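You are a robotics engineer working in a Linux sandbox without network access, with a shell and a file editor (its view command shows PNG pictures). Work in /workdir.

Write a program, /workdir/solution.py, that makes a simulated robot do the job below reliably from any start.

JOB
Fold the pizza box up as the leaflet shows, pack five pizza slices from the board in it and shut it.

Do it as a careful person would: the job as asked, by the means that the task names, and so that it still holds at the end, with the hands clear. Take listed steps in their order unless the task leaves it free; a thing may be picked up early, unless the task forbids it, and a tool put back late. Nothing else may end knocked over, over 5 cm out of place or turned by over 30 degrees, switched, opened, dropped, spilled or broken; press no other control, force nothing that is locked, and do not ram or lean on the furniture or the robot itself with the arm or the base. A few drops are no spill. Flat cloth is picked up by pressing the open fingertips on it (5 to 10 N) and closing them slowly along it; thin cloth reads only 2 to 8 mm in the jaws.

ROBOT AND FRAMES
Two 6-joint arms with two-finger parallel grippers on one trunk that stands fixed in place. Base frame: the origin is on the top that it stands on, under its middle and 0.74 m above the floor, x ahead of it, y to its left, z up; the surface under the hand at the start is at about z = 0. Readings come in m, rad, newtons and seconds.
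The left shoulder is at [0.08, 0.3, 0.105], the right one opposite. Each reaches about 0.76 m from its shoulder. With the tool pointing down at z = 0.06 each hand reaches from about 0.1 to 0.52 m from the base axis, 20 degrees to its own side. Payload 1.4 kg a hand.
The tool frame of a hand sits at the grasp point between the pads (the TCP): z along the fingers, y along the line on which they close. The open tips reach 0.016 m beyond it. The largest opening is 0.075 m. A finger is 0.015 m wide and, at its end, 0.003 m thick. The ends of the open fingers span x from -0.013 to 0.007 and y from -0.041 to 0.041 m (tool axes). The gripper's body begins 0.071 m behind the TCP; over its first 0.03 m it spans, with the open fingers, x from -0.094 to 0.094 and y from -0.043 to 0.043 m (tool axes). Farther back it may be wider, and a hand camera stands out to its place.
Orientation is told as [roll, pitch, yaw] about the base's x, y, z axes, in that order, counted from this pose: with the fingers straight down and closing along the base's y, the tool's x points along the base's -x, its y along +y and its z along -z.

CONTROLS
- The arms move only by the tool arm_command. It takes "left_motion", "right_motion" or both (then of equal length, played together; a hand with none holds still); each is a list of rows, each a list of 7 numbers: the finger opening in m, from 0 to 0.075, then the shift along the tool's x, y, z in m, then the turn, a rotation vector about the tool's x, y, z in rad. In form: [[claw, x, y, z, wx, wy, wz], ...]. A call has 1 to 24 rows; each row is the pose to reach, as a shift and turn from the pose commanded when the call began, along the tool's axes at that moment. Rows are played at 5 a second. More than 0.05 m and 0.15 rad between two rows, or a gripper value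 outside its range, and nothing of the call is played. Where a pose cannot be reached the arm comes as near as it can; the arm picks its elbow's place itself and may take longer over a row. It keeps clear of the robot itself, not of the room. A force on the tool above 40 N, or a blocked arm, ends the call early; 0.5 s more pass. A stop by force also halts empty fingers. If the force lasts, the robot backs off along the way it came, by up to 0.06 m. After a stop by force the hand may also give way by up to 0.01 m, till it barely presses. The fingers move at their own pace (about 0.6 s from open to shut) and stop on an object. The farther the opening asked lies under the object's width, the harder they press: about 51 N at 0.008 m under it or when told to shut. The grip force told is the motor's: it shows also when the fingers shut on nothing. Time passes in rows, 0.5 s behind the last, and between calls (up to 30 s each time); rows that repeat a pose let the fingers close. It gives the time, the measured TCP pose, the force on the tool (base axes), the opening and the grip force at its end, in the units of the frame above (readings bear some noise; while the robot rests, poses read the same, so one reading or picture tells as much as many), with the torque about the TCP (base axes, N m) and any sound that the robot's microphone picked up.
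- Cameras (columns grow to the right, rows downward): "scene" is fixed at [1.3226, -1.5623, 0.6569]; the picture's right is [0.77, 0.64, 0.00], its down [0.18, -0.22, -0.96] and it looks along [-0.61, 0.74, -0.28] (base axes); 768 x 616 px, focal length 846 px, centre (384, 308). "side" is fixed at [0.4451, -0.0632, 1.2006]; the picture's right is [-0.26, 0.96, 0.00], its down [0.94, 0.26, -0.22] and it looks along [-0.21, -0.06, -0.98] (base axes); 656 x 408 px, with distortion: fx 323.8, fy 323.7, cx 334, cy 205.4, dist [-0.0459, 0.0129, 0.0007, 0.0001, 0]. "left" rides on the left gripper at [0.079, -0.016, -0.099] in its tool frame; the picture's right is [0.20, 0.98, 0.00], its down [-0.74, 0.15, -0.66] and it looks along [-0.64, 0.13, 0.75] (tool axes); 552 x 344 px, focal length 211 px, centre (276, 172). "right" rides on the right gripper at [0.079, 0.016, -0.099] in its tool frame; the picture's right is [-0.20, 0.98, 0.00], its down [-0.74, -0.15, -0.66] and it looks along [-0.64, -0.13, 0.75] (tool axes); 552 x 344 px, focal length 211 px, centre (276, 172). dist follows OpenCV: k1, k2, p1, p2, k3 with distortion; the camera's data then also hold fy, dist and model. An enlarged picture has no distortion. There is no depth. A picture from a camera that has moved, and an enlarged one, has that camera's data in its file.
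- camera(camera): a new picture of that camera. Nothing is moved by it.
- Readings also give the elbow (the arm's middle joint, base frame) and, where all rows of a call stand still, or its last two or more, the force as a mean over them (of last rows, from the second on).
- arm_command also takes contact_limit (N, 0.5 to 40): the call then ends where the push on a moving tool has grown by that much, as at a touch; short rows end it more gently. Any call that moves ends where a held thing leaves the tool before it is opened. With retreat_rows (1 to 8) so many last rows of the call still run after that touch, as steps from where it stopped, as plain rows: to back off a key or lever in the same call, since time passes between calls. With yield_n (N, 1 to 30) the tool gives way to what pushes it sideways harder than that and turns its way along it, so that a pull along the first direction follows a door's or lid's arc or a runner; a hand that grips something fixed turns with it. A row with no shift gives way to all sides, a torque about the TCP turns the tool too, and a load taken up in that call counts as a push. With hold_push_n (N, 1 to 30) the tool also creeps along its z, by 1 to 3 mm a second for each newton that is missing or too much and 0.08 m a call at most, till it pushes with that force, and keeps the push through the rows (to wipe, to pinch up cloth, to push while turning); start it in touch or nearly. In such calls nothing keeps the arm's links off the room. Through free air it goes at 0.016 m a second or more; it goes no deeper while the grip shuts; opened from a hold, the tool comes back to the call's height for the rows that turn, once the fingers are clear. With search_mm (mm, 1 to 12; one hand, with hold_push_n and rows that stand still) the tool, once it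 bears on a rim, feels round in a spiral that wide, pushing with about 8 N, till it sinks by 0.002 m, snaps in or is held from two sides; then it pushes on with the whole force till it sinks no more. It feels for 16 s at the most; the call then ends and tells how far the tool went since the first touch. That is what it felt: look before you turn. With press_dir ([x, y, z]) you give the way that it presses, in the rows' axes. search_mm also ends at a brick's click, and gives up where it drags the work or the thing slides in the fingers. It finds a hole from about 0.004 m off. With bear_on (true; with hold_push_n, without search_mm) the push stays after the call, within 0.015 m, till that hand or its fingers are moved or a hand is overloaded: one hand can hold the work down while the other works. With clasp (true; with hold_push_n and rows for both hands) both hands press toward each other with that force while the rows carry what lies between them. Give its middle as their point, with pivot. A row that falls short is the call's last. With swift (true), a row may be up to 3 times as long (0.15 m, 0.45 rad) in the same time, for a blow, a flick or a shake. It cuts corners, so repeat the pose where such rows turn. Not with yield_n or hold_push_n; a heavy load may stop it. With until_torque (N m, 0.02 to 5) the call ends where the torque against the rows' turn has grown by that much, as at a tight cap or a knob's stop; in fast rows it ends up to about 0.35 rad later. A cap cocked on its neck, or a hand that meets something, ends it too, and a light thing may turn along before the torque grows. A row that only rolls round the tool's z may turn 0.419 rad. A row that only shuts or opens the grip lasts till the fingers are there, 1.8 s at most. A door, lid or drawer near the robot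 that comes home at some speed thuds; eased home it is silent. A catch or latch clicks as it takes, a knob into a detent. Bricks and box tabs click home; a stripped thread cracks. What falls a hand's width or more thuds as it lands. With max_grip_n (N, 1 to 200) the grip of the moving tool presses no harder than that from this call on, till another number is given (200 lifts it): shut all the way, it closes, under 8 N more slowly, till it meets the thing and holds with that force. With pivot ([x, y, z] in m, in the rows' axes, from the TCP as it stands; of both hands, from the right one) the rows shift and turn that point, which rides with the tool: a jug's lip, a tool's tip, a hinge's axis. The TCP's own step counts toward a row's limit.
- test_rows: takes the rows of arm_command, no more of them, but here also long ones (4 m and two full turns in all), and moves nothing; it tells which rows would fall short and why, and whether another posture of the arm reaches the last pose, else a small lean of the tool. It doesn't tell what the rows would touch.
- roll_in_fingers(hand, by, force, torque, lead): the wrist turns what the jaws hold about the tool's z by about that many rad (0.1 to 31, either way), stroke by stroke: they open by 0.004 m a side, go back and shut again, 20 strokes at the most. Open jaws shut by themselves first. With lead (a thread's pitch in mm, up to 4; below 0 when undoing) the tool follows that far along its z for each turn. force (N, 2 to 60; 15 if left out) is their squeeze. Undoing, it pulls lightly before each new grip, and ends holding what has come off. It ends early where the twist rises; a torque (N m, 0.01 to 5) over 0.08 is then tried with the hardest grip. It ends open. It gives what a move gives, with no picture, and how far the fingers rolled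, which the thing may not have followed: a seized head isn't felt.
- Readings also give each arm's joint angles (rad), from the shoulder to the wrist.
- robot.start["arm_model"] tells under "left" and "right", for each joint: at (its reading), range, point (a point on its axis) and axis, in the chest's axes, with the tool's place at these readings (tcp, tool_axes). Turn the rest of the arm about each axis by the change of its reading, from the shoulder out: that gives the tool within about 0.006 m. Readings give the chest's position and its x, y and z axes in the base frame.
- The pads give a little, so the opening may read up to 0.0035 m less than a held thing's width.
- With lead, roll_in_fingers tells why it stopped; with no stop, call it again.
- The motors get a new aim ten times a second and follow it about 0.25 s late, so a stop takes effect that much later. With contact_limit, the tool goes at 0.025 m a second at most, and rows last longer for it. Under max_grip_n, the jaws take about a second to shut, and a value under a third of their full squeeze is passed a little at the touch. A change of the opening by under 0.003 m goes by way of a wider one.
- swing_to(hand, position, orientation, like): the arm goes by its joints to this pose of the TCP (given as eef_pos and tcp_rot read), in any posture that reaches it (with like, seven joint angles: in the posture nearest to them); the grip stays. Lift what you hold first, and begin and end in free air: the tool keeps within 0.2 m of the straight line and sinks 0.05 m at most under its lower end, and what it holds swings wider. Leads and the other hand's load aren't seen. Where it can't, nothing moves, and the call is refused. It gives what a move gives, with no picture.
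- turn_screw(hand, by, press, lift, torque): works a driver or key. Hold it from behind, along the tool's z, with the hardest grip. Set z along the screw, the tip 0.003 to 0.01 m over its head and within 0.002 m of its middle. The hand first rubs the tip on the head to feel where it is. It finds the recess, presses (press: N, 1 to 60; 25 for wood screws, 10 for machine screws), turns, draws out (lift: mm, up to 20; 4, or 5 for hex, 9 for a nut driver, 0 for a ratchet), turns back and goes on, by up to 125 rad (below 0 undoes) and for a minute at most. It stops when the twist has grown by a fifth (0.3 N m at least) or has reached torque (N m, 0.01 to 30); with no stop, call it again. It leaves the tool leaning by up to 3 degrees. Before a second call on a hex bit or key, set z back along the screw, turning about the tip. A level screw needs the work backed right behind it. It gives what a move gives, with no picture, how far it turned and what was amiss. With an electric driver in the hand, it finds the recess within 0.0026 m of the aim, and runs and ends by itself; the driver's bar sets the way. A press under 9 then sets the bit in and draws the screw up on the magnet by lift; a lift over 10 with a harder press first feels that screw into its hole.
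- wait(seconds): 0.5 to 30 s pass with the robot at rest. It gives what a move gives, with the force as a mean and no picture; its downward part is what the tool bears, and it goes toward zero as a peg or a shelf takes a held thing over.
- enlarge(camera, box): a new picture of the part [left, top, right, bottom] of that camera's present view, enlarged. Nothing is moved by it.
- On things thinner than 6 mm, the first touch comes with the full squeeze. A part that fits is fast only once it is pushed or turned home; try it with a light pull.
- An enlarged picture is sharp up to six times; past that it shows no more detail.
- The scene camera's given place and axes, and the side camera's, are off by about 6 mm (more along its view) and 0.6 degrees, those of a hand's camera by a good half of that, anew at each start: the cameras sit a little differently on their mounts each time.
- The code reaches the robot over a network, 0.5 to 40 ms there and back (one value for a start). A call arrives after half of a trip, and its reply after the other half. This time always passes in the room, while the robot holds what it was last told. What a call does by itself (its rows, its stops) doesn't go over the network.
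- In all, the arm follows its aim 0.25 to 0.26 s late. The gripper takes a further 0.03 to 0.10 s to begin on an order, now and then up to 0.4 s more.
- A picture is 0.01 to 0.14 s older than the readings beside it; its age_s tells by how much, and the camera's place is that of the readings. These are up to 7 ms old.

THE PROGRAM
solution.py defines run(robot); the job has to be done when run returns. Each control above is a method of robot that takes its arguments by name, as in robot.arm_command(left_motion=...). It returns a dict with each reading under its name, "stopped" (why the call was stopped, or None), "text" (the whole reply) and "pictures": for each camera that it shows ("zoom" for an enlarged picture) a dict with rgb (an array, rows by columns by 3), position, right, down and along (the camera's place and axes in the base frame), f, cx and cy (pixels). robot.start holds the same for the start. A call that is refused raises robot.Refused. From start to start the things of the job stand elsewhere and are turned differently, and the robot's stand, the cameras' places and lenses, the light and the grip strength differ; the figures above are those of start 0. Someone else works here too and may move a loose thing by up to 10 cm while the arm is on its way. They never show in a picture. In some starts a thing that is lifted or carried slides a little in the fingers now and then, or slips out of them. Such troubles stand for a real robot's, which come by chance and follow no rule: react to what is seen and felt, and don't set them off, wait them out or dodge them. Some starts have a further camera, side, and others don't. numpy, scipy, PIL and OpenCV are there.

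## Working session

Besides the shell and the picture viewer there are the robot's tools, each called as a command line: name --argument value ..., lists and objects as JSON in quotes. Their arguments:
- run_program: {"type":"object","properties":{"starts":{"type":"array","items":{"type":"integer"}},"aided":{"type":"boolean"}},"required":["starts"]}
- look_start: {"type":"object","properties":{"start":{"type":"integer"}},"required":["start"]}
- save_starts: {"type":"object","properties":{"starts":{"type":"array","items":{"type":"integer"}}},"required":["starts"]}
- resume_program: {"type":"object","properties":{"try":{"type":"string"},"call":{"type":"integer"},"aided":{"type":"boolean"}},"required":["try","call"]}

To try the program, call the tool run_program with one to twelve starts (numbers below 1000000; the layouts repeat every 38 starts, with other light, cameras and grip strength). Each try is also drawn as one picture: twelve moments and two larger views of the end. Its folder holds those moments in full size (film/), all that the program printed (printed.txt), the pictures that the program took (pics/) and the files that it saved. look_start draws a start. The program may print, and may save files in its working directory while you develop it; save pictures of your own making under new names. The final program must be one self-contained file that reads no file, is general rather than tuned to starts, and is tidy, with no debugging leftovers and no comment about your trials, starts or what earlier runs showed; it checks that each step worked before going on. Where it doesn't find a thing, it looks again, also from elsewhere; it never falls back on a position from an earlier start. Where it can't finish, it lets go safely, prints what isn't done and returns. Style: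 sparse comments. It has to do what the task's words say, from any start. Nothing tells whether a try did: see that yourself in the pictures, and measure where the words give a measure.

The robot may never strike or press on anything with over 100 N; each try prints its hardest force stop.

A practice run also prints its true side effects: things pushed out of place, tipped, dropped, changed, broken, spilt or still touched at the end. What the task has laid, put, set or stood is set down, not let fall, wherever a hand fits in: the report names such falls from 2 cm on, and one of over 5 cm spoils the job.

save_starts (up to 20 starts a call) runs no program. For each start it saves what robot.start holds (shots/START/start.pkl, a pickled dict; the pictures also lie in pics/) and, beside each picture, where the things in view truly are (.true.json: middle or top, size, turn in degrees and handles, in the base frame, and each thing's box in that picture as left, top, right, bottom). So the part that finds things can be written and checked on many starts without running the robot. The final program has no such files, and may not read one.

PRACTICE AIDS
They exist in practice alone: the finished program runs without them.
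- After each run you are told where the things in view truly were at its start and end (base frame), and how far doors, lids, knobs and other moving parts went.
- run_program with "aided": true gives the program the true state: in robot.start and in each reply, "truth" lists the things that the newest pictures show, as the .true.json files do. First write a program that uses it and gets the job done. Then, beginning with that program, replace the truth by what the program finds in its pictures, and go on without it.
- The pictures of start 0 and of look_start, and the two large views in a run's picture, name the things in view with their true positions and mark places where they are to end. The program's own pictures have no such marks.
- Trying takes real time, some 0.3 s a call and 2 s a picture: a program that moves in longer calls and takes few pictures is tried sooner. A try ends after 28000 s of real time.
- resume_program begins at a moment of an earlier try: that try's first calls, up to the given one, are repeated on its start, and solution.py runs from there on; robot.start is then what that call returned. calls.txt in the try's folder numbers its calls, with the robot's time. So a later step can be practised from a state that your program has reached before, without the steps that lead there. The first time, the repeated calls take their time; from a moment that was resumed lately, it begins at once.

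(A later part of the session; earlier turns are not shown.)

```bash
cd /workdir; cat src/site.py src/plan.py
```

```text
BOARD = vec(0.1175, 0.15, 0.012)
FEET = [(flat_pose(0.06, y, 0), vec(0.042, 0.102, 0.05)) for y in (0.3, -0.3)] + [(np.eye(4), vec(0.055, 0.055, 0.07))]
SLICE = vec(0.021, 0.0525, 0.02)


def outside(frame, half, xy):
    """The distance of points from a rectangle on the table; below zero inside it."""
    d = np.abs((xy[..., :2] - frame[:2, 3]) @ frame[:2, :2]) - half[:2]
    return np.linalg.norm(np.maximum(d, 0), axis=-1) + np.minimum(d.max(-1), 0)


class Site:
    """The table and what stands on it besides the box."""

    def __init__(self, table, half, board, slices):
        self.table, self.half, self.board, self.slices = table, half, board, slices

    def slabs(self):
        return [(self.board, BOARD * (-1, -1, 0), BOARD)] + [(T, SLICE * (-1, -1, 0), SLICE) for T in self.slices] + [
            (foot, half * (-1, -1, 0), half) for foot, half in FEET[:2]]

    def support(self, xy):
        return -outside(self.table, self.half, xy)

    def room(self, xy, height):
        """The free distance around points of the card that are at this height."""
        free = outside(self.board, BOARD, xy) if height < 0.05 else np.ones(len(xy))
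        behind = xy[:, 0] - 0.08 + np.maximum(0, 0.42 - np.abs(xy[:, 1]))
        free = np.minimum(free, behind)
        if height > 0.0045:
            for foot, half in FEET:
                free = np.minimum(free, outside(foot, half, xy))
        return free


CELL = 0.015
PRESSES = [(turn(Y, -rad(lean)) @ turn(X, rad(side)) @ turn(Z, rad(roll)) @ DOWN, math.hypot(lean, side) / 60 + abs(roll) / 500)
           for lean, side in ((0, 0), (12, 0), (24, 0), (34, 0), (0, 25), (0, -25), (20, 25), (20, -25)) for roll in (0, 50, -50, 95, -95)]
AROUND = np.stack(np.meshgrid(*[np.arange(-0.9, 0.9, CELL)] * 2, indexing='ij'), -1)


def lookup(raster, corner, cell, xy):
    i = np.clip(np.round((xy - corner) / cell).astype(int), 0, np.array(raster.shape) - 1)
    return raster[i[..., 0], i[..., 1]]


def stand_map(chain, paths):
    """For each place of an arm's foot in the box's frame: how far it is inside the region whence one of the paths is in reach."""
    feet = AROUND.reshape(-1, 2)
    good = np.zeros(len(feet), bool)
    for Ts in paths:
        left = np.nonzero(~good & (np.linalg.norm(feet - Ts[0, :2, 3], axis=1) < 0.7))[0]
        for T in Ts[np.unique(np.linspace(0, len(Ts) - 1, 12).astype(int))]:
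            d = T[:2, 3] - feet[left]
            ahead = np.zeros((len(left), 4, 4))
            c, s = (d / (np.linalg.norm(d, axis=1, keepdims=True) + 1e-9)).T[..., None]
            ahead[:, 0], ahead[:, 1], ahead[:, 2] = c * T[0] + s * T[1], c * T[1] - s * T[0], T[2]
            ahead[:, :2, 3] = chain.base + np.outer(np.linalg.norm(d, axis=1), (1, 0))
            left = left[chain.joints(ahead)[1] > 0.1]
        good[left] = True
    good = good.reshape(AROUND.shape[:2])
    return (ndimage.distance_transform_edt(good) - 0.5) * CELL


class Job:
    """One step of the work: the ways to do it, the panels that the hand is meant to touch, and how the box is held."""

    def __init__(self, name, rank, angles, after, make, busy=(), hold=None, picks=None):
        self.name, self.rank, self.angles, self.after = name, rank, dict(angles), after
        self.make, self.busy, self.hold, self.picks = make, busy, hold, picks
        self.pinched = hold in ('wall', 'side')
        self.folds = {n: rad(a) for n, a in angles.items()}

    def grips(self):
        return wall_grips(self.angles, (0, 12, -12, 24, -24, 35, -35), self.hold == 'side')

    def ways(self):
        card = Space(card_slabs(np.eye(4), self.folds, [*self.busy, *lying(self.folds)]))
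        ways = []
        for way in self.make():
            free = card.clearance(hand_balls(way.Ts, way.spans)).min()
            way.cost += 100 * max(0, 0.008 - free)
            if free > -0.002:
                ways.append(way)
        return ways


def wall_grips(angles, leans=(0,), sides_only=False):
    """Pinches from above on the walls that stand: pose at rest, pose upright, and cost."""
    out, places = [], (0, 0.012, -0.015, -0.03) if sides_only else PLACES['side']
    folds = {name: rad(a) for name, a in angles.items()}
    for name, places in (('side+', places), ('side-', places), ('front', () if sides_only else (0, -0.07, 0.07))):
        if angles[name] > (85 if name == 'front' else 40):
            along = PANELS[name]['axis']
            across = np.cross(Z, along)
            pinched = ['front', 'rim', 'inner', 'ear+', 'ear-'] if name == 'front' else [name]
            others = Space(card_slabs(np.eye(4), folds, pinched + lying(folds)))
            upright, height = (88, 0.022) if sides_only else (90, 0.027)
            for s, flip, lean in itertools.product(places, (1, -1), leans):
                foot = PANELS[name]['point'] + s * np.abs(along) - 0.003 * across * (name == 'front')
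                R = turn(along, rad(upright - 90)) @ turn(across, rad(lean)) @ axes(-Z, flip * across)
                Ts = np.array([tip_pose(foot + turn(along, rad(a)) @ across * height, R) for a in (angles[name], upright)])
                free = others.clearance(hand_balls(Ts, 0.045)).min()
                if free > 0.005:
                    out.append((*Ts, abs(lean) / 40 + abs(s) + 50 * max(0, 0.012 - free)))
    return out


class Hands(Rig):
    """Chooses hands and postures for the jobs, and keeps the arms clear of things and of each other."""

    def __init__(self, robot):
        super().__init__(robot)
        self.site = None
        self.holding = None
        self.maps = {}

    def space(self, hand):
        w = self.world
        return Space([TABLE_SLAB] + card_slabs(w.box(), w.folds()) + self.site.slabs(), np.vstack([POST_BALLS, self.balls(other(hand))]))

    def route(self, hand, step, load=None):
        jaw = max(step.span, self.width(hand))
        return free_path(self.world.chain[hand], self.space(hand), self.posture(hand), self.posture(hand, step.T), jaw, load)

    def travel(self, hand, step, load=None):
        chain = self.world.chain[hand]
        if not self.synced[hand]:
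            self.swing(hand, self.aim[hand].T)
        route = self.route(hand, step, load)
        if route is None:
            raise Snag('no free path')
        steps = [Step(T, step.jaw) for T in chain.forward(joint_path(route, 0.13))[1:]]
        self.move(hand, *steps, pace=0.045, **({} if load is not None else {'max_grip_n': 200}))

    def sweep(self, hand, way, box):
        """The balls of the arm along this way and the room that it has, if it is in reach and clear of things."""
        q, room = self.world.reach(hand, box @ way.Ts)
        if room.min() > 0.05 and (self.site.support(apply(box, way.ground)) > 0.008).all():
            balls = arm_balls(self.world.chain[hand], q, way.spans)
            if Space(self.site.slabs(), POST_BALLS).clearance(balls).min() > 0.003:
                return balls, room.min()

    def holds(self, hand, job, box):
        """The poses in which this hand could hold the box: approach, hold and cost."""
        if job.pinched:
            return [(box @ rest, box @ up, cost) for rest, up, cost in job.grips]
        out = []
        for spot in job.hold:
            p = apply(box, (*spot, THICK))
            d = p[:2] - self.world.chain[hand].base
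            if self.site.support(p) > 0.015 and np.linalg.norm(d) < 0.62:
                facing = turn(Z, math.atan2(d[1], d[0]))
                for R, cost in PRESSES:
                    T = tip_pose(p, facing @ R)
                    out.append((T, T, cost + 0.3 * (abs(spot[0]) > 0.079)))
        return out

    def find_hold(self, hand, job, box, avoid):
        """The best hold for this hand that keeps out of the other one's way: cost, approach and hold."""
        avoid = Space(balls=avoid)
        if self.holding == hand and not job.pinched and not self.aim[hand].span and self.aim[hand].wrench.any() and box is self.here and avoid.clearance(self.balls(hand)).min() > 0.015:
            spot = apply(inv(box) @ self.aim[hand].T, (0, 0, TIP))[:2]
            if np.linalg.norm(np.array(job.hold) - spot, axis=1).min() < 0.02:
                return -0.5, None, None
        holds = self.holds(hand, job, box)
        if not holds:
            return None
        near, Ts, cost = (np.array(a) for a in zip(*holds))
        q, room = self.world.reach(hand, Ts)
        ok = np.nonzero((room > 0.1) & (self.world.reach(hand, pose(0.045 * Z) @ near)[1] > 0.03))[0]
        if not len(ok):
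            return None
        balls = arm_balls(self.world.chain[hand], q[ok], 0.0)
        free = Space(card_slabs(box, job.folds, lying(job.folds)) + self.site.slabs(), POST_BALLS).clearance(balls)
        free = free[:, FINGERS * job.pinched:].min(1)
        apart = avoid.clearance(balls).min(1)
        cost = cost[ok] + 40 * np.maximum(0, 0.02 - free) + 30 * np.maximum(0, 0.035 - apart) + 100 * (np.minimum(free, apart) < 0.005)
        i = np.argmin(cost)
        return (cost[i], near[ok[i]], Ts[ok[i]]) if cost[i] < 50 else None

    def choose(self, jobs, box=None):
        """The best job, hand, way and hold with the box at this place, or None."""
        self.here = self.world.box()
        box = self.here if box is None else box
        options = [(way.cost + 4 * max(0, 0.25 - found[1]) + 0.3 * (hand == self.holding), job, hand, way, found[0])
                   for job in jobs for way in job.ways for hand in way.hands for found in [self.sweep(hand, way, box)] if found]
        best = None
        for cost, job, hand, way, balls in sorted(options, key=lambda o: o[0])[:14]:
            if best and cost - 0.5 > best[0]:
                break
            busy = np.vstack([balls[:way.held].reshape(-1, 4), carried(box, way.sweep)])
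            hold = self.find_hold(other(hand), job, box, busy) if job.hold else (0, None, None)
            if hold and (not best or cost + hold[0] < best[0]):
                best = (cost + hold[0], job, hand, way, balls, hold[1:])
        return best and best[1:]

    def let_go(self):
        if self.holding:
            hand, self.holding = self.holding, None
            T, jaw = self.aim[hand].T, 0.0 if self.aim[hand].wrench.any() else 0.035
            self.move(hand, *[Step(T, jaw)] * 3, Step(shifted(T, 0.045 * Z), jaw))

    def make_room(self, hand, balls):
        """Takes this hand out of the way of the balls, if it is in it."""
        avoid, chain = Space(balls=balls), self.world.chain[hand]
        if avoid.clearance(self.balls(hand)).min() > 0.03:
            return
        outward = 1 if hand == 'left' else -1
        Ts = np.array([pose(np.r_[chain.base, 0.135] + r * turn(Z, a)[:, 0], turn(Z, a) @ DOWN)
                       for a in outward * np.radians([-40, -20, 0, 20, 40, 60]) for r in (0.2, 0.28, 0.35)])
        q = chain.joints(Ts)[0]
        parked = arm_balls(chain, q, 0.03)
        free = np.minimum(avoid.clearance(parked), self.space(hand).clearance(parked) + 0.02).min(1)
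        for best in np.argsort(0.005 * np.abs(q - self.posture(hand)).sum(1) - np.minimum(free, 0.06))[:5]:
            if self.route(hand, Step(Ts[best], self.aim[hand].jaw)):
                return self.travel(hand, Step(Ts[best], self.aim[hand].jaw))

    def take_hold(self, hand, near, T, pinch):
        jaw = 0.045 if pinch else 0.0
        above = Step(shifted(near, 0.04 * Z), jaw)
        self.make_room(other(hand), arm_balls(self.world.chain[hand], self.world.reach(hand, [above.T, T])[0], jaw))
        self.travel(hand, above)
        self.holding = hand
        if pinch:
            self.move(hand, Step(near, jaw), Step(T, 0), rest=3, max_grip_n=40)
            if self.width(hand) < 0.0008:
                raise Snag('no wall in the fingers')
        else:
            self.feel(hand, Step(T, 0), (0, 0, TIP), THICK, 11)

    def picks(self, piece):
        """For each hand and pitch of the tool, the best way to pick this slice: cost, slice and tool pose."""
        others = Space([TABLE_SLAB] + [slab for slab in self.site.slabs() if slab[0] is not piece], POST_BALLS)
        middle, out = vec(0, 0, 0.012), {}
        options = [(abs(tilt) / 10 + abs(yaw) / 15, pitch, piece @ about(middle, Y, rad(tilt)) @ about(middle, Z, rad(yaw)) @ slice_grip(pitch, flip))
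                   for tilt in (0, 12, -12) for yaw in (0, 12, -12, 20, -20) for pitch in PITCHES for flip in (1, -1)]
        Ts = np.array([T for _, _, T in options])
        for hand in HANDS:
            q, room = self.world.reach(hand, Ts)
            room = np.minimum(room, self.world.reach(hand, pose(0.05 * Z) @ Ts)[1] + 0.03)
            for i in np.nonzero(room > 0.06)[0]:
                cost, pitch, T = options[i]
                cost += 4 * max(0, 0.25 - room[i])
                if cost < out.get((hand, pitch), [9])[0] and others.clearance(arm_balls(self.world.chain[hand], q[i], 0.064)).min() > 0.002:
                    out[hand, pitch] = (cost, piece, T)
        best = min([cost for cost, _, _ in out.values()], default=0)
        return {key: pick for key, pick in out.items() if pick[0] < best + 1.5}

    def fetch(self, hand, piece, T, pitch):
        """Picks the slice up. Gives its shape in the tool's frame, as balls."""
        above = shifted(T, 0.05 * Z)
        self.make_room(other(hand), arm_balls(self.world.chain[hand], self.world.reach(hand, [above, T])[0], OPEN))
        self.travel(hand, Step(above, 0.066))
        self.move(hand, Step(shifted(T, 0.02 * Z), 0.066), Step(T, 0.066), pace=0.012, rest=1)
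        self.move(hand, Step(T, 0), rest=5, max_grip_n=OPT.get('bite', 16))
        if not 0.034 < self.width(hand) < 0.049:
            raise Snag('no slice in the fingers')
        self.carrying = hand
        self.site.slices = [other_piece for other_piece in self.site.slices if other_piece is not piece]
        self.move(hand, Step(above, 0, span=0.042), pace=0.015)
        centres = apply(inv(slice_grip(pitch, 1)), [(x, y, 0.01) for x in (-0.011, 0.011) for y in np.linspace(-0.043, 0.043, 5)])
        return np.insert(centres, 3, 0.012, 1)

    def perform(self, job, hand, way, balls, hold):
        if not job.hold or hold[0] is not None:
            self.let_go()
            if job.hold:
                self.take_hold(other(hand), *hold, job.pinched)
            else:
                self.make_room(other(hand), balls)
        box = self.world.box()
        self.travel(hand, way.steps[0].placed(box), self.fetch(hand, *job.picks[hand, way.pitch][1:], way.pitch) if job.picks else None)
        for move in way.moves[1:]:
            if move is way.moves[-1]:
                self.carrying = None
            if move.alone:
                self.let_go()
                self.make_room(other(hand), np.vstack([balls.reshape(-1, 4), carried(box, lid_sweep(180))]))
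            self.play(hand, move, box)
            for name, angle in move.leaves.items():
                self.world.assume(self.world.index(name), rad(angle), 0.1)

    def play(self, hand, move, box):
        steps = [s.placed(box) for s in move.steps]
        if move.feel is None:
            self.move(hand, *steps, **move.options)
        else:
            height = apply(steps[0].T, move.feel)[2]
            box[2, 3] += self.feel(hand, steps[0], move.feel, THICK if height > 0.0025 else 0.0)

    def margins(self, key, paths, places):
        """For each hand, how far the box could be off from each place (x, y, heading) with one of the paths in reach."""
        if key not in self.maps:
            self.maps[key] = stand_map(self.world.chain['left'], paths())
        return np.array([lookup(self.maps[key], AROUND[0, 0], CELL, seen_from(places, self.world.chain[h].base)) for h in HANDS])

    def job_margin(self, job, places):
        work = np.full((2, len(places)), -1.0)
        for pitch, hands in {way.pitch: way.hands for way in job.ways}.items():
            rows = [HANDS.index(hand) for hand in hands]
            margins = self.margins((job.name, pitch), lambda: [way.Ts for way in job.ways if way.pitch == pitch], places)
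            work[rows] = np.maximum(work, margins)[rows]
        if job.pinched:
            grips = lambda: [T[None] for _, T, cost in job.grips if cost < 0.7]
            work = np.minimum(work, self.margins(job.hold, grips, places)[::-1])
        elif job.hold:
            d = np.array([np.linalg.norm(seen_from(places, self.world.chain[h].base)[:, None] - job.hold, axis=2) for h in HANDS])
            work = np.minimum(work, np.minimum(0.55 - d, d - 0.17).max(2)[::-1])
        ground = job.ways[0].ground[:, :2] if job.ways else []
        return np.min([work.max(0)] + [self.site.support(spread(places, p)) for p in ground], 0)

    def footing(self, places, folds):
        """How clear of other things and of the table's edge the box is at each place."""
        points = np.vstack([apply(T, np.insert(MARK_XY[MARK_PANEL == i][::4], 2, 0, 1)) for i, T in enumerate(panel_frames(folds).values())])
        free = self.site.support(places[:, :2]) - 0.07
        for p in points[np.argsort(-np.linalg.norm(points[:, :2], axis=1))]:
            rows = np.nonzero(free > -0.03)[0]
            free[rows] = np.minimum(free[rows], self.site.room(spread(places[rows], p[:2]), p[2]))
        return free

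    def relocate(self, jobs, ready):
        """Drags the box by one of its walls to where the most of the coming jobs can be done."""
        w = self.world
        x, y, heading = w.x[:3]
        grid = np.stack(np.meshgrid(x + 0.02 * np.arange(-int((x - 0.08) / 0.02), (0.6 - x) / 0.02),
                                    y + 0.02 * np.arange(-int((y + 0.6) / 0.02), (0.6 - y) / 0.02),
                                    heading + np.radians(np.arange(0, 360, 10)), indexing='ij'), -1)
        places = grid.reshape(-1, 3)
        origin = np.argmin(np.abs(places - w.x[:3]).sum(1))
        free = self.footing(places, w.folds())
        least = min(0.012, free[origin] - 0.004)
        nodes = np.nonzero(free >= least)[0]
        places, free, origin = places[nodes], free[nodes], np.searchsorted(nodes, origin)
        grips = [g for g in wall_grips(ready[0].angles) if g[2] < 0.03]
        if not grips:
            raise Snag('no wall to drag the box by')
        usable = np.vstack([self.margins(up.round(2).tobytes(), lambda: [np.array([up, shifted(up, 0.045 * Z)])], places)
                            for _, up, _ in grips]) > 0
        effort, before = csgraph.dijkstra(drag_graph(grid.shape[:3], nodes, free, usable), directed=False, indices=origin, return_predecessors=True)
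        margin = np.array([self.job_margin(job, places) for job in jobs])
        score, chain = np.zeros(len(places)), np.ones(len(places), bool)
        for rank in sorted({job.rank for job in jobs}):
            group = margin[[job.rank == rank for job in jobs]]
            score += chain * ((group > 0.012) * (1 + 10 * np.minimum(group, 0.045))).sum(0)
            chain &= (group > 0.012).all(0)
        first = margin[[job in ready for job in jobs]].max(0)
        score += 30 * np.minimum(first, 0.03) + 25 * np.minimum(free, 0.04) - effort[:len(places)] / 25
        score[first <= 0] = -np.inf
        score[origin] = -np.inf
        for _ in range(30):
            goal = np.argmax(score)
            if score[goal] == -np.inf:
                break
            if self.choose(ready, flat_pose(*places[goal])):
                route = [goal]
                while route[-1] != origin:
                    route.append(before[route[-1]])
                layer, index = np.divmod(route[::-1], len(places))
                end = 1 + np.argmax(layer[1:] != layer[1])
                grip, hand = divmod(layer[1] - 1, 2)
                return self.drag(HANDS[hand], grips[grip], places[index[1:end]], least)
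            score[np.linalg.norm((places - places[goal]) * (1, 1, 0.15), axis=1) < 0.03] = -np.inf
        raise Snag('no place for the box')

    def drag(self, hand, grip, places, least):
        near, up, _ = grip
        places = np.column_stack([places[:, :2], np.unwrap(places[:, 2])])

        def line(a, b):
            return np.linspace(a, b, 2 + int(np.linalg.norm((b - a) * (1, 1, 0.2)) / 0.02))

        route, i = [], 0
        while i < len(places) - 1:
            for j in range(len(places) - 1, i, -1):
                part = line(places[i], places[j])
                reach = self.world.reach(hand, [flat_pose(*p) @ up for p in part])[1]
                if reach.min() > 0.08 and self.footing(part, self.world.folds()).min() >= least:
                    break
            route, i = route + [flat_pose(*p) for p in part[1:]], j
        self.let_go()
        Ts = [box @ up for box in route]
        self.make_room(other(hand), arm_balls(self.world.chain[hand], self.world.reach(hand, Ts)[0], 0.0))
        box = self.world.box()
        self.take_hold(hand, box @ near, box @ up, True)
        self.move(hand, *[Step(T, 0) for T in Ts], pace=0.02, twist=0.1, rest=1)
        self.world.put_box(route[-1])
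        self.let_go()
        return hand


def seen_from(places, point):
    d = (complex(*point) - (places[:, 0] + 1j * places[:, 1])) * np.exp(-1j * places[:, 2])
    return np.column_stack([d.real, d.imag])


def spread(places, point):
    d = complex(*point) * np.exp(1j * places[:, 2])
    return places[:, :2] + np.column_stack([d.real, d.imag])


def drag_graph(shape, nodes, free, usable):
    """Layer 0 holds the places with the box let go; each further layer the places with one grip on it."""
    n = len(nodes)
    number = np.full(shape, -1)
    number.ravel()[nodes] = np.arange(n)
    number = np.pad(np.pad(number, ((1, 1), (1, 1), (0, 0)), constant_values=-1), ((0, 0), (0, 0), (1, 1)), 'wrap')
    at = np.array(np.unravel_index(nodes, shape)) + 1
    toll = 1 + 60 * np.maximum(0, 0.025 - free)
    edges = []
    for layer, ok in enumerate(usable, 1):
        a = np.nonzero(ok)[0]
        edges.append((a, layer * n + a, np.full(len(a), 6.0)))
        for step in list(itertools.product((-1, 0, 1), repeat=3))[:13]:
            b = number[tuple(at[:, a] + np.array(step)[:, None])]
            both = (b >= 0) & ok[b]
            edges.append((layer * n + a[both], layer * n + b[both], 0.25 * np.linalg.norm(step) * (toll[a[both]] + toll[b[both]])))
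    a, b, cost = (np.concatenate(e) for e in zip(*edges))
    return sparse.csr_matrix((cost, (a, b)), shape=(n * (len(usable) + 1),) * 2)
```

```bash
cd /workdir; cat src/jobs.py src/rig.py src/space.py
```

```text
OPT = {}


BASE_SPOTS = [(u, v) for u in (-0.045, 0, 0.04) for v in (-0.07, 0, 0.07)]
FLAT_SPOTS = BASE_SPOTS + [(u, v) for u in (-0.18, -0.105, 0.105, 0.155) for v in (-0.06, 0, 0.06)]


def crease_ways(make, name, *options):
    return lambda: [make(name, s, flip, *args) for s in PLACES[kind(name)] for flip in (1, -1) for args in options]


def ear_ways(name, angles, tops):
    now = angles[name]
    return lambda: [turn_ear(name, flip, angles, now + ahead, top) for flip in (1, -1) for ahead in (0, 20) for top in tops
                    if 0.59 * (top - 15) > now + 8]


def front_ways(make, tilts, *args):
    return lambda: [make(s, flip, *args, tilt) for s in PLACES['inner'] for flip in (1, -1) for tilt in tilts]


def slice_ways(berth, picks):
    return lambda: [lay_slice(berth, pitch, flip, hands) for pitch in PITCHES for flip in (1, -1)
                    for hands in [[hand for hand in HANDS if (hand, pitch) in picks]] if hands]


def lid_ways(now):
    return lambda: [raise_lid(wing, flip, now, top, pitches) for wing in ('wing+', 'wing-') for flip, top, pitches in (
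        (1, 85, (0, 45)), (1, 85, (20, 45)), (1, 65, (0, 25)), (1, 65, (-15, 25)), (1, 65, (20, 25)), (-1, 65, (0, 50)), (-1, 65, (20, 50)))]


def shut_ways(now):
    return lambda: [shut_lid(s, flip, now, tilts, lean) for s in (0, 0.05, -0.05) for flip in (1, -1) for tilts in ((25, 25), (25, 0), (12, 0))
                    for lean in (0, 25)]


def coming_jobs(angles, picks=()):
    """What is left to do, in the leaflet's order, with the angles that each job is expected to meet."""
    a, jobs = dict(angles), []

    def add(name, rank, make, busy, hold=None, **after):
        jobs.append(Job(name, rank, a, after, make, busy, hold))
        a.update(after)

    def raise_panel(name, rank, busy, enough, top):
        if a[name] < 27:
            add(('pry', name), rank, crease_ways(lever, name, (a[name],)), busy, **{name: 38})
        if a[name] < enough:
            add(('press', name), rank, crease_ways(press_over, name, *[(a[name], top, roll) for roll in (32, 40, 48)]), busy, **{name: enough + 5})

    if a['front'] < 80 or a['rim'] + a['inner'] < 165:
        wall = ['front', 'rim', 'inner', 'ear+', 'ear-']
        for s in '+-':
            if max(a['ear' + s], a['heel' + s]) < 25:
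                raise_panel('side' + s, 0, [n + s for n in ('side', 'ear', 'heel')], *OPT.get('side', (76, 150)))
        for name in ('ear+', 'ear-', 'heel+', 'heel-'):
            busy = [n + name[-1] for n in ('side', kind(name))]
            if a[name] < 25:
                add(('turn', name), 1, ear_ways(name, dict(a), (145, 125, 95, 70)), busy, FLAT_SPOTS, **{name: 35})
            if a[name] < 58:
                add(('finish', name), 1, ear_ways(name, dict(a), (145, 125)), busy, FLAT_SPOTS, **{name: 68})
        if a['front'] < 32:
            if a['front'] < 5 and a['rim'] + a['inner'] < OPT.get('curl', 17):
                add(('pry', 'inner'), 2, crease_ways(lever, 'inner', (a['rim'] + a['inner'],)), wall[:3], rim=22)
            add(('raise', 'front'), 3, front_ways(raise_front, (30, 20), a['front'], a['rim'] + a['inner']), wall, BASE_SPOTS, front=38, rim=25)
        add(('lock', 'front'), 3, front_ways(lock_front, (20, 8), a['front'], a['rim'] + a['inner']), wall, 'side',
            **dict.fromkeys(wall + ['side+', 'side-'], 90))
    if a['lid'] < 30:
        for name in ('wing+', 'wing-'):
            raise_panel(name, 4, [name], *OPT.get('wing', (76, 155)))
        raise_panel('flap', 4, ['flap'], *OPT.get('flap', (70, 140)))
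    top = ['back', 'lid', 'flap', 'wing+', 'wing-']
    if a['back'] + a['lid'] < 12:
        add(('raise', 'lid'), 5, lid_ways(a['back'] + a['lid']), top, BASE_SPOTS, back=25)
    for berth, pick in enumerate(picks, len(BERTHS) - len(picks)):
        jobs.append(Job((f'pack{berth}', 'slice'), 6, a, {}, slice_ways(berth, pick), picks=pick))
    if a['back'] + a['lid'] < 172:
        add(('shut', 'lid'), 7, shut_ways(a['back'] + a['lid']), top + ['front', 'rim', 'inner'], 'wall', back=90, lid=90)
    return jobs


def ready_jobs(jobs):
    first = {}
    for job in jobs:
        if job.rank == jobs[0].rank:
            first.setdefault(job.name[1], job)
    return list(first.values())


STIFFNESS = vec(200, 220, 220, 12, 11, 10)
OPEN = 0.075


class Snag(Exception):
    """A move that did not go as planned."""


def other(hand):
    return HANDS[1 - HANDS.index(hand)]


def tip_pose(point, R, side=0.0):
    """The tool pose that puts the fingertips' middle (or the spot `side` along the tool's y) at the point."""
    return pose(point - R @ vec(0, side, TIP), R)


class Step:
    """One aim of a hand: true tool pose, opening asked, a force to exert at a point, and the opening expected."""

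    def __init__(self, T, jaw, force=(0, 0, 0), at=None, span=None):
        self.T, self.jaw, self.span = T, jaw, jaw if span is None else span
        self.at = apply(T, (0, 0, TIP)) if at is None else at
        self.wrench = np.r_[force, np.cross(self.at - T[:3, 3], force)]

    def placed(self, frame):
        return Step(frame @ self.T, self.jaw, frame[:3, :3] @ self.wrench[:3], apply(frame, self.at), self.span)


class Rig:
    """Moves the hands in true coordinates, allowing for the arms' errors and softness."""

    def __init__(self, robot):
        self.robot, self.now = robot, robot.start
        self.lenses = {name: View(name, picture, None) for name, picture in robot.start['pictures'].items()}
        self.world = World(robot.start)
        self.command, self.aim, self.synced = {}, {}, {}
        self.carrying = None
        for hand in HANDS:
            self.rebase(hand, min(OPEN, self.now[hand + '_width']))

    def call(self, name, **args):
        reply = getattr(self.robot, name)(**args)
        if 'left_eef_pos' in reply:
            self.now = reply
        return reply

    def tool(self, hand):
        return self.world.tool(hand, self.now)

    def width(self, hand):
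        return self.now[hand + '_width']

    def posture(self, hand, T=None):
        return self.world.chain[hand].joints([self.aim[hand].T if T is None else T])[0][0]

    def balls(self, hand):
        return arm_balls(self.world.chain[hand], self.posture(hand), self.width(hand))

    def rebase(self, hand, jaw):
        self.command[hand], self.aim[hand], self.synced[hand] = read_pose(self.now, hand), Step(self.tool(hand), jaw), False

    def motor_poses(self, hand, steps):
        chain = self.world.chain[hand]
        out = []
        for step, q in zip(steps, self.world.motor_joints(hand, [s.T for s in steps])):
            if step.wrench.any():
                q = q + chain.jacobian(q).T @ step.wrench / STIFFNESS
            out.append(chain.forward(np.clip(q, chain.range[:, 0] + 0.03, chain.range[:, 1] - 0.03)))
        return out

    def between(self, hand, steps, pace, twist):
        """Fills in rows between the steps, so that none is longer than pace (m) and twist (rad)."""
        out, a = [], self.aim[hand]
        for b in steps:
            jaw = a.jaw if abs(b.jaw - a.jaw) < 0.0032 and b.jaw > 0 else b.jaw
            d, angle = gap(a.T, b.T)
            n = max(1, math.ceil(max(d / pace, angle / twist, np.abs(b.wrench - a.wrench)[:3].max() / 5) - 0.01))
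            for s in np.arange(1, n + 1) / n:
                out.append(Step(blend(a.T, b.T, s), jaw))
                out[-1].wrench = a.wrench + s * (b.wrench - a.wrench)
            a = out[-1]
        return out

    def move(self, hand, *steps, pace=0.03, twist=0.145, rest=0, **options):
        rows = self.between(hand, steps, pace, twist)
        rows += rows[-1:] * rest
        todo = list(zip(self.motor_poses(hand, rows), rows))
        while todo:
            part, last = [], self.command[hand]
            while todo and len(part) < 24:
                T, row = todo[0]
                d, angle = gap(last, T)
                n = math.ceil(max(d / 0.049, angle / 0.149))
                last = blend(last, T, 1 / n) if n > 1 else todo.pop(0)[0]
                part.append((last, row))
            shifts = [inv(self.command[hand]) @ T for T, _ in part]
            motion = [[float(np.clip(row.jaw, 0, OPEN)), *D[:3, 3].tolist(), *rotvec(D[:3, :3]).tolist()]
                      for D, (_, row) in zip(shifts, part)]
            reply = self.call('arm_command', **{hand + '_motion': motion}, **options)
            self.command[hand], self.aim[hand] = part[-1]
            slip = re.search(r'row (\d+).*held thing left', reply['stopped'] or '')
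            if slip and self.carrying != hand:
                todo = part[int(slip[1]):] + todo
                self.command = {h: read_pose(self.now, h) for h in HANDS}
            elif reply['stopped'] or any('out of reach' in key for key in reply):
                for h in HANDS if reply['stopped'] else [hand]:
                    self.rebase(h, self.aim[h].jaw)
                raise Snag(reply['stopped'] or 'out of reach')

    def swing(self, hand, T):
        M = self.motor_poses(hand, [Step(T, 0)])[0]
        like = np.insert(self.posture(hand, M), 2, 0).tolist()
        orientation = Rotation.from_matrix(M[:3, :3] @ DOWN).as_euler('xyz').tolist()
        try:
            reply = self.call('swing_to', hand=hand, position=M[:3, 3].tolist(), orientation=orientation, like=like)
        except self.robot.Refused:
            return
        if reply['stopped']:
            self.rebase(hand, self.aim[hand].jaw)
            raise Snag(reply['stopped'])
        self.command[hand], self.aim[hand], self.synced[hand] = M, Step(T, self.aim[hand].jaw), True

    def feel(self, hand, step, spot, height, stay=0):
        """Touches down with this spot of the tool on something of known height. Gives the error that remains."""
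        self.move(hand, Step(shifted(step.T, 0.006 * Z), step.jaw), rest=1)
        free = self.now[hand + '_force'][2]
        for dz in np.arange(0, -0.022, -0.003):
            self.move(hand, Step(shifted(step.T, dz * Z), step.jaw, -7 * Z), pace=0.004, rest=1)
            push = self.now[hand + '_force'][2] - free
            if push > 3.5:
                break
        else:
            raise Snag('nothing under the finger')
        height -= 0.00015 * push
        self.world.felt(hand, self.now, spot, height, 0.0007)
        here = self.tool(hand)
        self.aim[hand] = Step(here, step.jaw, -7 * Z)
        for force in (10, 14, 18, 22):
            if self.now[hand + '_force'][2] - free < stay:
                self.move(hand, Step(here, step.jaw, -force * Z), rest=1)
        return apply(here, spot)[2] - height

    def view(self, camera, around=None, half=0.3):
        if around is None:
            return View(camera, self.call('camera', camera=camera)['pictures'][camera], self.now)
        whole = self.lenses[camera]
        centre, depth = whole.project(self.world.eye(whole), np.asarray(around, float))
        size = np.minimum(whole.size, whole.size / whole.size[0] * 2 * half * whole.f / depth)
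        corner = np.clip(centre - size / 2, 0, whole.size - size)
        box = [int(a) for a in (*corner, *(corner + size))]
        return View(camera, self.call('enlarge', camera=camera, box=box)['pictures']['zoom'], self.now)


# The gripper as balls (x, y, z, radius in tool axes): one closed finger, and the body.
FINGER_BALLS = np.array([(x, y, z, r) for xs, y, z, r in [
    ((1,), 1.5, 12, 4), ((2, -12), 3, 2, 5), ((2, -11, -24), 4, -10, 5.5), ((0, -18, -37), 7, -24, 8), ((-3, -28, -55), 10, -38, 11),
    ((-5, -42, -80), 12, -50, 12)] for x in xs]) / 1000
BODY_BALLS = np.array([(x, y, -65, 12) for x in (-83, -57, -31, -4) for y in (-36, -12, 12, 36)]
                      + [(-53, 0, z, 44) for z in (-110, -150, -190)] + [(x, 0, -110, 27) for x in (10, 42, 74)]) / 1000
FINGERS = 2 * len(FINGER_BALLS)
HAND_BALLS = np.vstack([FINGER_BALLS, FINGER_BALLS * (1, -1, 1, 1), BODY_BALLS])
SPREAD = np.outer(np.sign(HAND_BALLS[:, 1]) * (np.arange(len(HAND_BALLS)) < FINGERS), (0, 0.5, 0, 0))


def carried(Ts, balls):
    centres = apply(Ts, balls[..., :3])
    return np.concatenate([centres, np.broadcast_to(balls[..., 3:], centres.shape[:-1] + (1,))], -1)


def string_of_balls(capsules, counts, extra=0.0):
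    return np.concatenate([np.concatenate([a + (b - a) * s, np.full(a.shape[:-1] + (1,), r + extra)], -1)[..., None, :]
                           for (a, b, r), n in zip(capsules, counts) for s in np.linspace(0, 1, n)], -2)


def hand_balls(Ts, jaw):
    return carried(Ts, HAND_BALLS + np.asarray(jaw)[..., None, None] * SPREAD)


def arm_balls(chain, qs, jaw):
    """Fingers, gripper body and arm, for a stack of postures."""
    return np.concatenate([hand_balls(chain.forward(qs), jaw), string_of_balls(arm_capsules(chain, qs)[2:], (6, 2, 5, 2, 2), 0.006)], -2)


class Space:
    """Things to keep clear of: slabs (frame, low corner, high corner) and balls."""

    def __init__(self, slabs=(), balls=None):
        self.slabs = list(slabs)
        balls = np.zeros((0, 4)) if balls is None else balls.reshape(-1, 4)
        self.trees = [(r, spatial.cKDTree(balls[balls[:, 3] == r, :3])) for r in np.unique(balls[:, 3])]

    def clearance(self, balls):
        """The free distance around each ball."""
        centre = balls[..., :3]
        free = np.ones(centre.shape[:-1])
        for T, low, high in self.slabs:
            p = (centre - T[:3, 3]) @ T[:3, :3]
            free = np.minimum(free, np.linalg.norm(np.maximum(np.maximum(low - p, p - high), 0), axis=-1))
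        for r, tree in self.trees:
            free = np.minimum(free, tree.query(centre, distance_upper_bound=r + 0.12)[0] - r)
        return free - balls[..., 3]


TABLE_SLAB = (np.eye(4), vec(-2, -2, -1), vec(2, 2, 0))
POST_BALLS = string_of_balls(POST, (2, 16))


def card_slabs(box, folds, without=()):
    return [(box @ T, vec(*PANELS[name]['outline'].min(0), 0), vec(*PANELS[name]['outline'].max(0), THICK))
            for name, T in panel_frames(folds).items() if name not in without]


def lying(folds):
    return [name for name, T in panel_frames(folds).items() if apply(T, np.insert(PANELS[name]['outline'], 2, 0, 1))[:, 2].max() < 0.008]


def joint_path(postures, step=0.07):
    out = [postures[0][None]]
    for a, b in zip(postures, postures[1:]):
        out.append(np.linspace(a, b, 1 + max(1, math.ceil(np.abs(b - a).max() / step)))[1:])
    return np.vstack(out)


def free_path(chain, space, qa, qb, jaw, load=None):
    """Postures that lead from qa to qb through free air, or None."""
    low, high = chain.range[:, 0] + 0.1, chain.range[:, 1] - 0.1

    def free(qs):
        balls = arm_balls(chain, qs, jaw)
        return space.clearance(balls if load is None else np.concatenate([balls, carried(chain.forward(qs), load)], -2))

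    def room(qs):
        return chain.joints(chain.forward(qs))[1].min()

    def raised(q, by):
        up = chain.joints([shifted(chain.forward(q), by * Z)])[0][0]
        return np.clip(np.r_[up[:5], q[5]], low, high)

    def routes():
        rng = np.random.default_rng(1)
        yield []
        for top in (0.08, 0.11, 0.15, 0.2, 0.26):
            yield [raised(q, max(0.0, top - chain.forward(q)[2, 3])) for q in (qa, qb)]
        for k in range(100):
            middle = np.clip((qa + qb) / 2 + rng.normal(size=6) * (0.2 + k / 100), low, high)
            yield [raised(qa, rng.uniform(0, 0.12)), raised(middle, rng.uniform(0, 0.2)), raised(qb, rng.uniform(0, 0.12))]

    ends, least = free(np.array([qa, qb])) - 0.003, min(0.07, room(np.array([qa, qb])) - 0.02)
    for margin in (0.015, 0.006):
        for route in routes():
            qs = joint_path([qa, *route, qb])
            gone = np.r_[0, np.cumsum(np.abs(np.diff(qs, axis=0)).max(1))][:, None]
            need = np.minimum(margin, np.minimum(ends[0] + margin * gone, ends[1] + margin * (gone[-1] - gone)))
            if room(qs) >= least and (free(qs) >= need).all():
                return [qa, *route, qb]
```

```bash
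cd /workdir; cat src/dev.py src/dbg.py src/e18.py
```

```text
import pickle, time
T0 = time.time()
LOG = open('log.txt', 'w')
np.set_printoptions(suppress=True, precision=1, linewidth=200)
SHORT = {'front wall': 'front', 'wall top': 'rim', 'inner wall': 'inner', 'back wall': 'back', 'lid': 'lid', 'lid flap': 'flap',
         'left side': 'side-', 'right side': 'side+', 'left front ear': 'ear-', 'right front ear': 'ear+',
         'left back ear': 'heel-', 'right back ear': 'heel+', 'left lid wing': 'wing-', 'right lid wing': 'wing+'}
TRUTH = dict(folds={}, seen=set(), box=None, slices=[], board=None)
RECORD = []


def log(*a):
    print(*a, file=LOG, flush=True)


def note(reply):
    if not reply.get('truth'):
        return
    TRUTH['seen'] = set()
    TRUTH['slices'] = []
    for t in reply['truth']:
        n = t['name'].replace('pizza box ', '')
        if n in SHORT:
            TRUTH['folds'][SHORT[n]] = t['now']; TRUTH['seen'].add(SHORT[n])
        elif n == 'pizza box':
            TRUTH['box'] = t
        elif n == 'pizza slice':
            TRUTH['slices'].append(t)
        elif n == 'board':
            TRUTH['board'] = t


_call = Rig.call


COUNT = [0]
SAID = set()


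def _logged(self, name, **args):
    r = _call(self, name, **args)
    COUNT[0] += 1
    note(r)
    if 'left_eef_pos' in r:
        RECORD.append(dict(name=name, args=args, reply={k: v for k, v in r.items() if k not in ('pictures', 'text')}))
    if r.get('stopped'):
        log('   stopped:', r['stopped'][:110])
    for line in r['text'].split('\n'):
        if line.strip() and not line.startswith(('time', 'left_', 'right_', 'chest', 'truth', 'left joints allow', 'right joints allow')) and name not in ('camera', 'enlarge') and line[:40] not in SAID:
            log('   TEXT', line[:250])
            if 'short' not in line and 'sound' not in line and 'click' not in line:
                SAID.add(line[:40])
    return r


Rig.call = _logged


def true_box():
    b = TRUTH['box']
    return flat_pose(b['centre'][0], b['centre'][1], rad(b['yaw'] - 90))


def show(g, h, tag=''):
    b = TRUTH['box']
    T = g.tool(h); B = g.world.box()
    w = g.now[h + '_width']
    tips = [apply(inv(B) @ T, (0, s * w / 2, TIP)) * 1000 for s in (1, -1)]
    e = np.degrees(rotvec(T[:3, :3] @ g.aim[h].T[:3, :3].T))
    ang = ' '.join(f"{k}={v:.0f}" for k, v in sorted(TRUTH['folds'].items()) if abs(v - SHOWN.get(k, 0)) > 1.5)
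    SHOWN.update({k: v for k, v in TRUTH['folds'].items() if abs(v - SHOWN.get(k, 0)) > 1.5})
    f = lambda a: ','.join(f'{x:.0f}' for x in a)
    box = f" box={f(vec(*b['centre']) * 1000)} {b['yaw'] - 90:.0f} t{b['tilt']}" if b else ''
    log(f"{tag} {h[0]} tip={f((tips[0] + tips[1]) / 2)} w={w * 1000:.0f} e={f(e)} F={f(g.now[h + '_force'])} g={g.now[h + '_gripper_force']:.0f}" + (box if box != SHOWN.get('box') else '') + ' ' + ang)
    SHOWN['box'] = box


SHOWN = {}


def outward(g, h, p, lean=0, roll=0, side=0):
    d = p[:2] - g.world.chain[h].base
    return turn(Z, math.atan2(d[1], d[0])) @ turn(Y, -rad(lean)) @ turn(X, rad(side)) @ turn(Z, rad(roll)) @ DOWN


def calibrate0(g, h, spots):
    w = g.world
    for p, yaw, lean in spots:
        p = apply(w.box(), p)
        T = tip_pose(p, outward(g, h, p, lean[0], yaw, lean[1]))
        g.make_room(other(h), arm_balls(w.chain[h], g.posture(h, T), OPEN))
        g.travel(h, Step(T, OPEN)); g.move(h, g.aim[h], rest=1)
        v = g.view(h); s = w.fit([v])
        log('cal', h, round(s, 2), w.x[:3] * [1e3, 1e3, 57.3], w.x[w.part[h]][:3] * 1e3)


def true_site():
    b = TRUTH['board']
    return Site(flat_pose(0.11, -0.2, 0), vec(0.39, 0.65), flat_pose(*b['centre'][:2], rad(b['yaw'])),
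                [pose(vec(*t['centre']) - 0.01 * Z, turn(Z, rad(t['yaw']))) for t in TRUTH['slices']])


def true_angles():
    return {n: TRUTH['folds'].get(n, 0.0) for n in FOLDS}


VIEWS = []
_view = Rig.view


def _kept(self, camera, around=None, half=0.3):
    v = _view(self, camera, around, half)
    VIEWS.append(dict(camera=camera, jpg=cv2.imencode('.jpg', v.rgb, [cv2.IMWRITE_JPEG_QUALITY, 96, cv2.IMWRITE_JPEG_SAMPLING_FACTOR, cv2.IMWRITE_JPEG_SAMPLING_FACTOR_444])[1], f=v.f, centre=v.centre, told=v.told, call=COUNT[0], job=getattr(self, 'job_name', None),
                      reply={k: a for k, a in self.now.items() if k not in ('pictures', 'text')}, x=self.world.x.copy(), P=self.world.P.copy(),
                      truth=pickle.loads(pickle.dumps(TRUTH))))
    return v


Rig.view = _kept


def dump(g):
    pickle.dump(_plain(dict(views=VIEWS, record=RECORD, start=dict(g.robot.start))), open('rec.pkl', 'wb'))
    log(f'real {time.time() - T0:.0f} sim {g.now["time"]:.0f} cpu {time.process_time():.0f}')


def variant(tag, options):
    import os
    for i in range(99):
        try:
            os.close(os.open(f'/tmp/variant_{tag}_{i}', os.O_CREAT | os.O_EXCL))
            break
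        except FileExistsError:
            pass
    OPT.update(options[i % len(options)])
    log('variant', i, OPT, os.getcwd())


def true_look(g, h):
    w = g.world
    g.move(h, g.aim[h])
    view = g.view(h)
    g.view('scene', w.box()[:3, 3] + 0.03 * Z, 0.3)
    if OPT.get('rich'):
        g.view(other(h))
    b = true_box()
    if np.linalg.norm(b[:2, 3] + (0.003, 0.004) - w.x[:2]) > 0.012 or abs(wrap(yaw_of(b) - w.x[2])) > 0.07:
        w.put_box(shifted(b, vec(0.003, 0.004, 0)))
    for i, p in enumerate(g.site.slices):
        for t in TRUTH['slices']:
            if 0.003 < np.linalg.norm(t['centre'][:2] - p[:2, 3]) < 0.05:
                g.site.slices[i] = pose(vec(*t['centre']) - 0.01 * Z, turn(Z, rad(t['yaw'])))
    w.loosen(0.008, 0.04)
    for k, v in true_angles().items():
        w.assume(w.index(k), rad(v), 0.04 if abs(v) > 1 else 0)
    share = w.fit([view])
    b = TRUTH['box']
    if np.linalg.norm(w.x[:2] - b['centre'][:2] - (0.003, 0.004)) > 0.007:
        log('   BAD FIT', (w.x[:2] - b['centre'][:2]) * 1e3)
        w.put_box(shifted(true_box(), vec(0.003, 0.004, 0)))
    log('   fit', round(share, 2), 'err', (w.x[:2] - b['centre'][:2]) * 1e3, round(deg(wrap(w.x[2] - rad(b['yaw'] - 90))), 1))


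_play = Hands.play


def _shown(self, hand, move, box):
    _play(self, hand, move, box)
    show(self, hand, ' ')
    if SNAP and self.job_name[0] in SNAP:
        self.view('scene', box[:3, 3] + 0.04 * Z, 0.25)


Hands.play = _shown
_take = Hands.take_hold


def _taken(self, hand, *a):
    _take(self, hand, *a)
    show(self, hand, '  hold')


Hands.take_hold = _taken
SNAP = set()
SKIP = set()
TRIED = []


def work(g, until=None, most=40):
    h, snags = 'right', 0
    for _ in range(most):
        jobs = [j for j in coming_jobs(true_angles(), [] if OPT.get('empty') else [g.picks(p) for p in g.site.slices]) if j.name not in SKIP]
        if not jobs or jobs[0].name == until or (jobs[0].rank > 3 and true_angles()['inner'] + true_angles()['rim'] < 160):
            return
        t = time.process_time()
        ready = ready_jobs(jobs)
        choice = g.choose(ready)
        try:
            if choice:
                job, h = choice[:2]
                g.job_name = job.name
                TRIED.append(job.name)
                if TRIED.count(job.name) >= {'lock': 3, 'press': 2, 'shut': 2, 'raise': 3, 'over': 2}.get(job.name[0], 4):
                    SKIP.add(job.name)
                log(f'# {job.name} {h} cost {choice[2].cost:.1f} call {COUNT[0]} t={g.now["time"]:.0f} cpu {time.process_time() - t:.1f}')
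                g.perform(*choice)
                if job.name == ('raise', 'lid'):
                    TRUTH['folds'].update(back=deg(g.world.fold('back')), lid=0)
                if job.picks:
                    g.view('side', g.world.box()[:3, 3], 0.25)
                    B = true_box()
                    log('   slices', [(*(apply(inv(B), t['centre']) * 1e3).round().tolist(), round(t['yaw'] - TRUTH['box']['yaw']) % 180) for t in TRUTH['slices']
                                      if np.linalg.norm(apply(inv(B), t['centre'])) < 0.16])
            else:
                h = g.relocate(jobs, ready)
                log(f'# drag {h}', g.world.x[:3] * [1e3, 1e3, 57.3], f'cpu {time.process_time() - t:.1f}')
        except Snag as e:
            log('SNAG', e)
            snags += 1
            if 'no place' in str(e):
                SKIP.add(ready[0].name)
            if snags > 7:
                return
            g.view('scene', g.world.box()[:3, 3] + 0.03 * Z, 0.25)
            for k in HANDS:
                T = g.tool(k)
                if T[2, 3] < 0.09:
                    jaw = min(OPEN, g.width(k) + 0.02)
                    g.rebase(k, jaw)
                    try:
                        g.move(k, Step(T, jaw), Step(T, jaw), Step(shifted(T, -0.04 * T[:3, 2] + 0.03 * Z), jaw))
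                    except Snag as e:
                        log('SNAG2', e)
            g.holding = g.carrying = None
        true_look(g, h)


def checkpoint(g, tag, extra=None):
    robot, g.robot = g.robot, None
    g.here = None
    g.now = dict(g.now)
    pickle.dump(_plain((g, dict(robot.start), TRUTH, COUNT[0], extra)), open(f'ck_{tag}.pkl', 'wb'))
    g.robot = robot
    log(f'== checkpoint {tag} at call {COUNT[0]} real {time.time() - T0:.0f}')


def _plain(o):
    if isinstance(o, dict):
        return {k: _plain(v) for k, v in o.items()}
    if isinstance(o, (list, tuple)):
        return (list if isinstance(o, list) else tuple)(_plain(v) for v in o)
    if type(o).__name__ in globals() and hasattr(o, '__dict__') and isinstance(globals()[type(o).__name__], type):
        return {'__class__': type(o).__name__, **_plain(o.__dict__)}
    return o


def _built(o):
    if isinstance(o, dict):
        d = {k: _built(v) for k, v in o.items() if k != '__class__'}
        if '__class__' in o:
            x = object.__new__(globals()[o['__class__']])
            x.__dict__.update(d)
            return x
        return d
    if isinstance(o, (list, tuple)):
        return type(o)(_built(v) for v in o)
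    return o


def restore(robot, path):
    g, start, truth, COUNT[0], extra = _built(pickle.load(open('/workdir/runs/' + path, 'rb')))
    TRUTH.update(truth)
    g.robot = robot
    g.world.chain = {h: Chain(start, h) for h in HANDS}
    return g if extra is None else (g, extra)




class Resumed:
    def __init__(self, robot, start):
        self.robot, self.start = robot, start

    def __getattr__(self, name):
        return getattr(self.robot, name)


def resumed(robot, run, call):
    r = pickle.load(open(f'/workdir/runs/{run}/rec.pkl', 'rb'))
    v = [v for v in r['views'] if v['call'] <= call][-1]
    note(r['start'])
    g = Hands(Resumed(robot, r['start']))
    TRUTH.update(v['truth'])
    g.world.x, g.world.P = v['x'], v['P']
    COUNT[0] = call
    g.call('wait', seconds=0.5)
    g.view('scene')
    g.site = true_site()
    for h in HANDS:
        g.rebase(h, min(OPEN, g.width(h)))
        g.swing(h, shifted(g.tool(h), 0.04 * Z))
    log('resumed', {k: round(a) for k, a in true_angles().items()}, TRUTH['box'])
    return g




def draw(w, view, name):
    im = view.rgb.copy()
    if view.hidden is not None:
        im[..., 1] = np.where(view.hidden > 0, np.minimum(255, im[..., 1].astype(int) + 25), im[..., 1])
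    m = w.marks(view)
    for p, c in zip(m['uv'], m['cut']):
        cv2.circle(im, (int(round(p[0] * 4)), int(round(p[1] * 4))), 4, (0, 0, 255) if c else (255, 0, 0), -1, shift=2)
    cv2.imwrite(name, im[..., ::-1])


def run(robot):
    note(robot.start)
    variant('e22', [dict(tricks='trud'), dict(empty=1, tricks='rtud', lean=10, flap=(55, 115)), dict(tricks='urtd', lean=0, flap=(80, 160), wing=(82, 160)),
                    dict(empty=1, tricks='rutd', reach=0.043, scoop=4)])
    OPT.update(rich=0)
    g = Hands(robot)
    w = g.world
    g.site = true_site()
    w.put_box(true_box())
    try:
        calibrate0(g, 'right', [((0.05, -0.1, 0.09), 0, (10, 0)), ((0.08, 0.0, 0.08), 80, (10, 0)), ((0.0, -0.1, 0.08), -80, (0, 20)),
                                ((0.1, 0.1, 0.08), 0, (25, 0))])
        calibrate0(g, 'left', [((0.0, 0.1, 0.09), 0, (10, 0)), ((0.05, 0.08, 0.08), 80, (25, 0)), ((-0.05, 0.1, 0.08), -80, (10, 20)),
                               ((0.05, 0.0, 0.08), 0, (35, 0))])
        SNAP.update(['lock', 'shut', 'raise'])
        work(g, None, 52)
    finally:
        dump(g)
```

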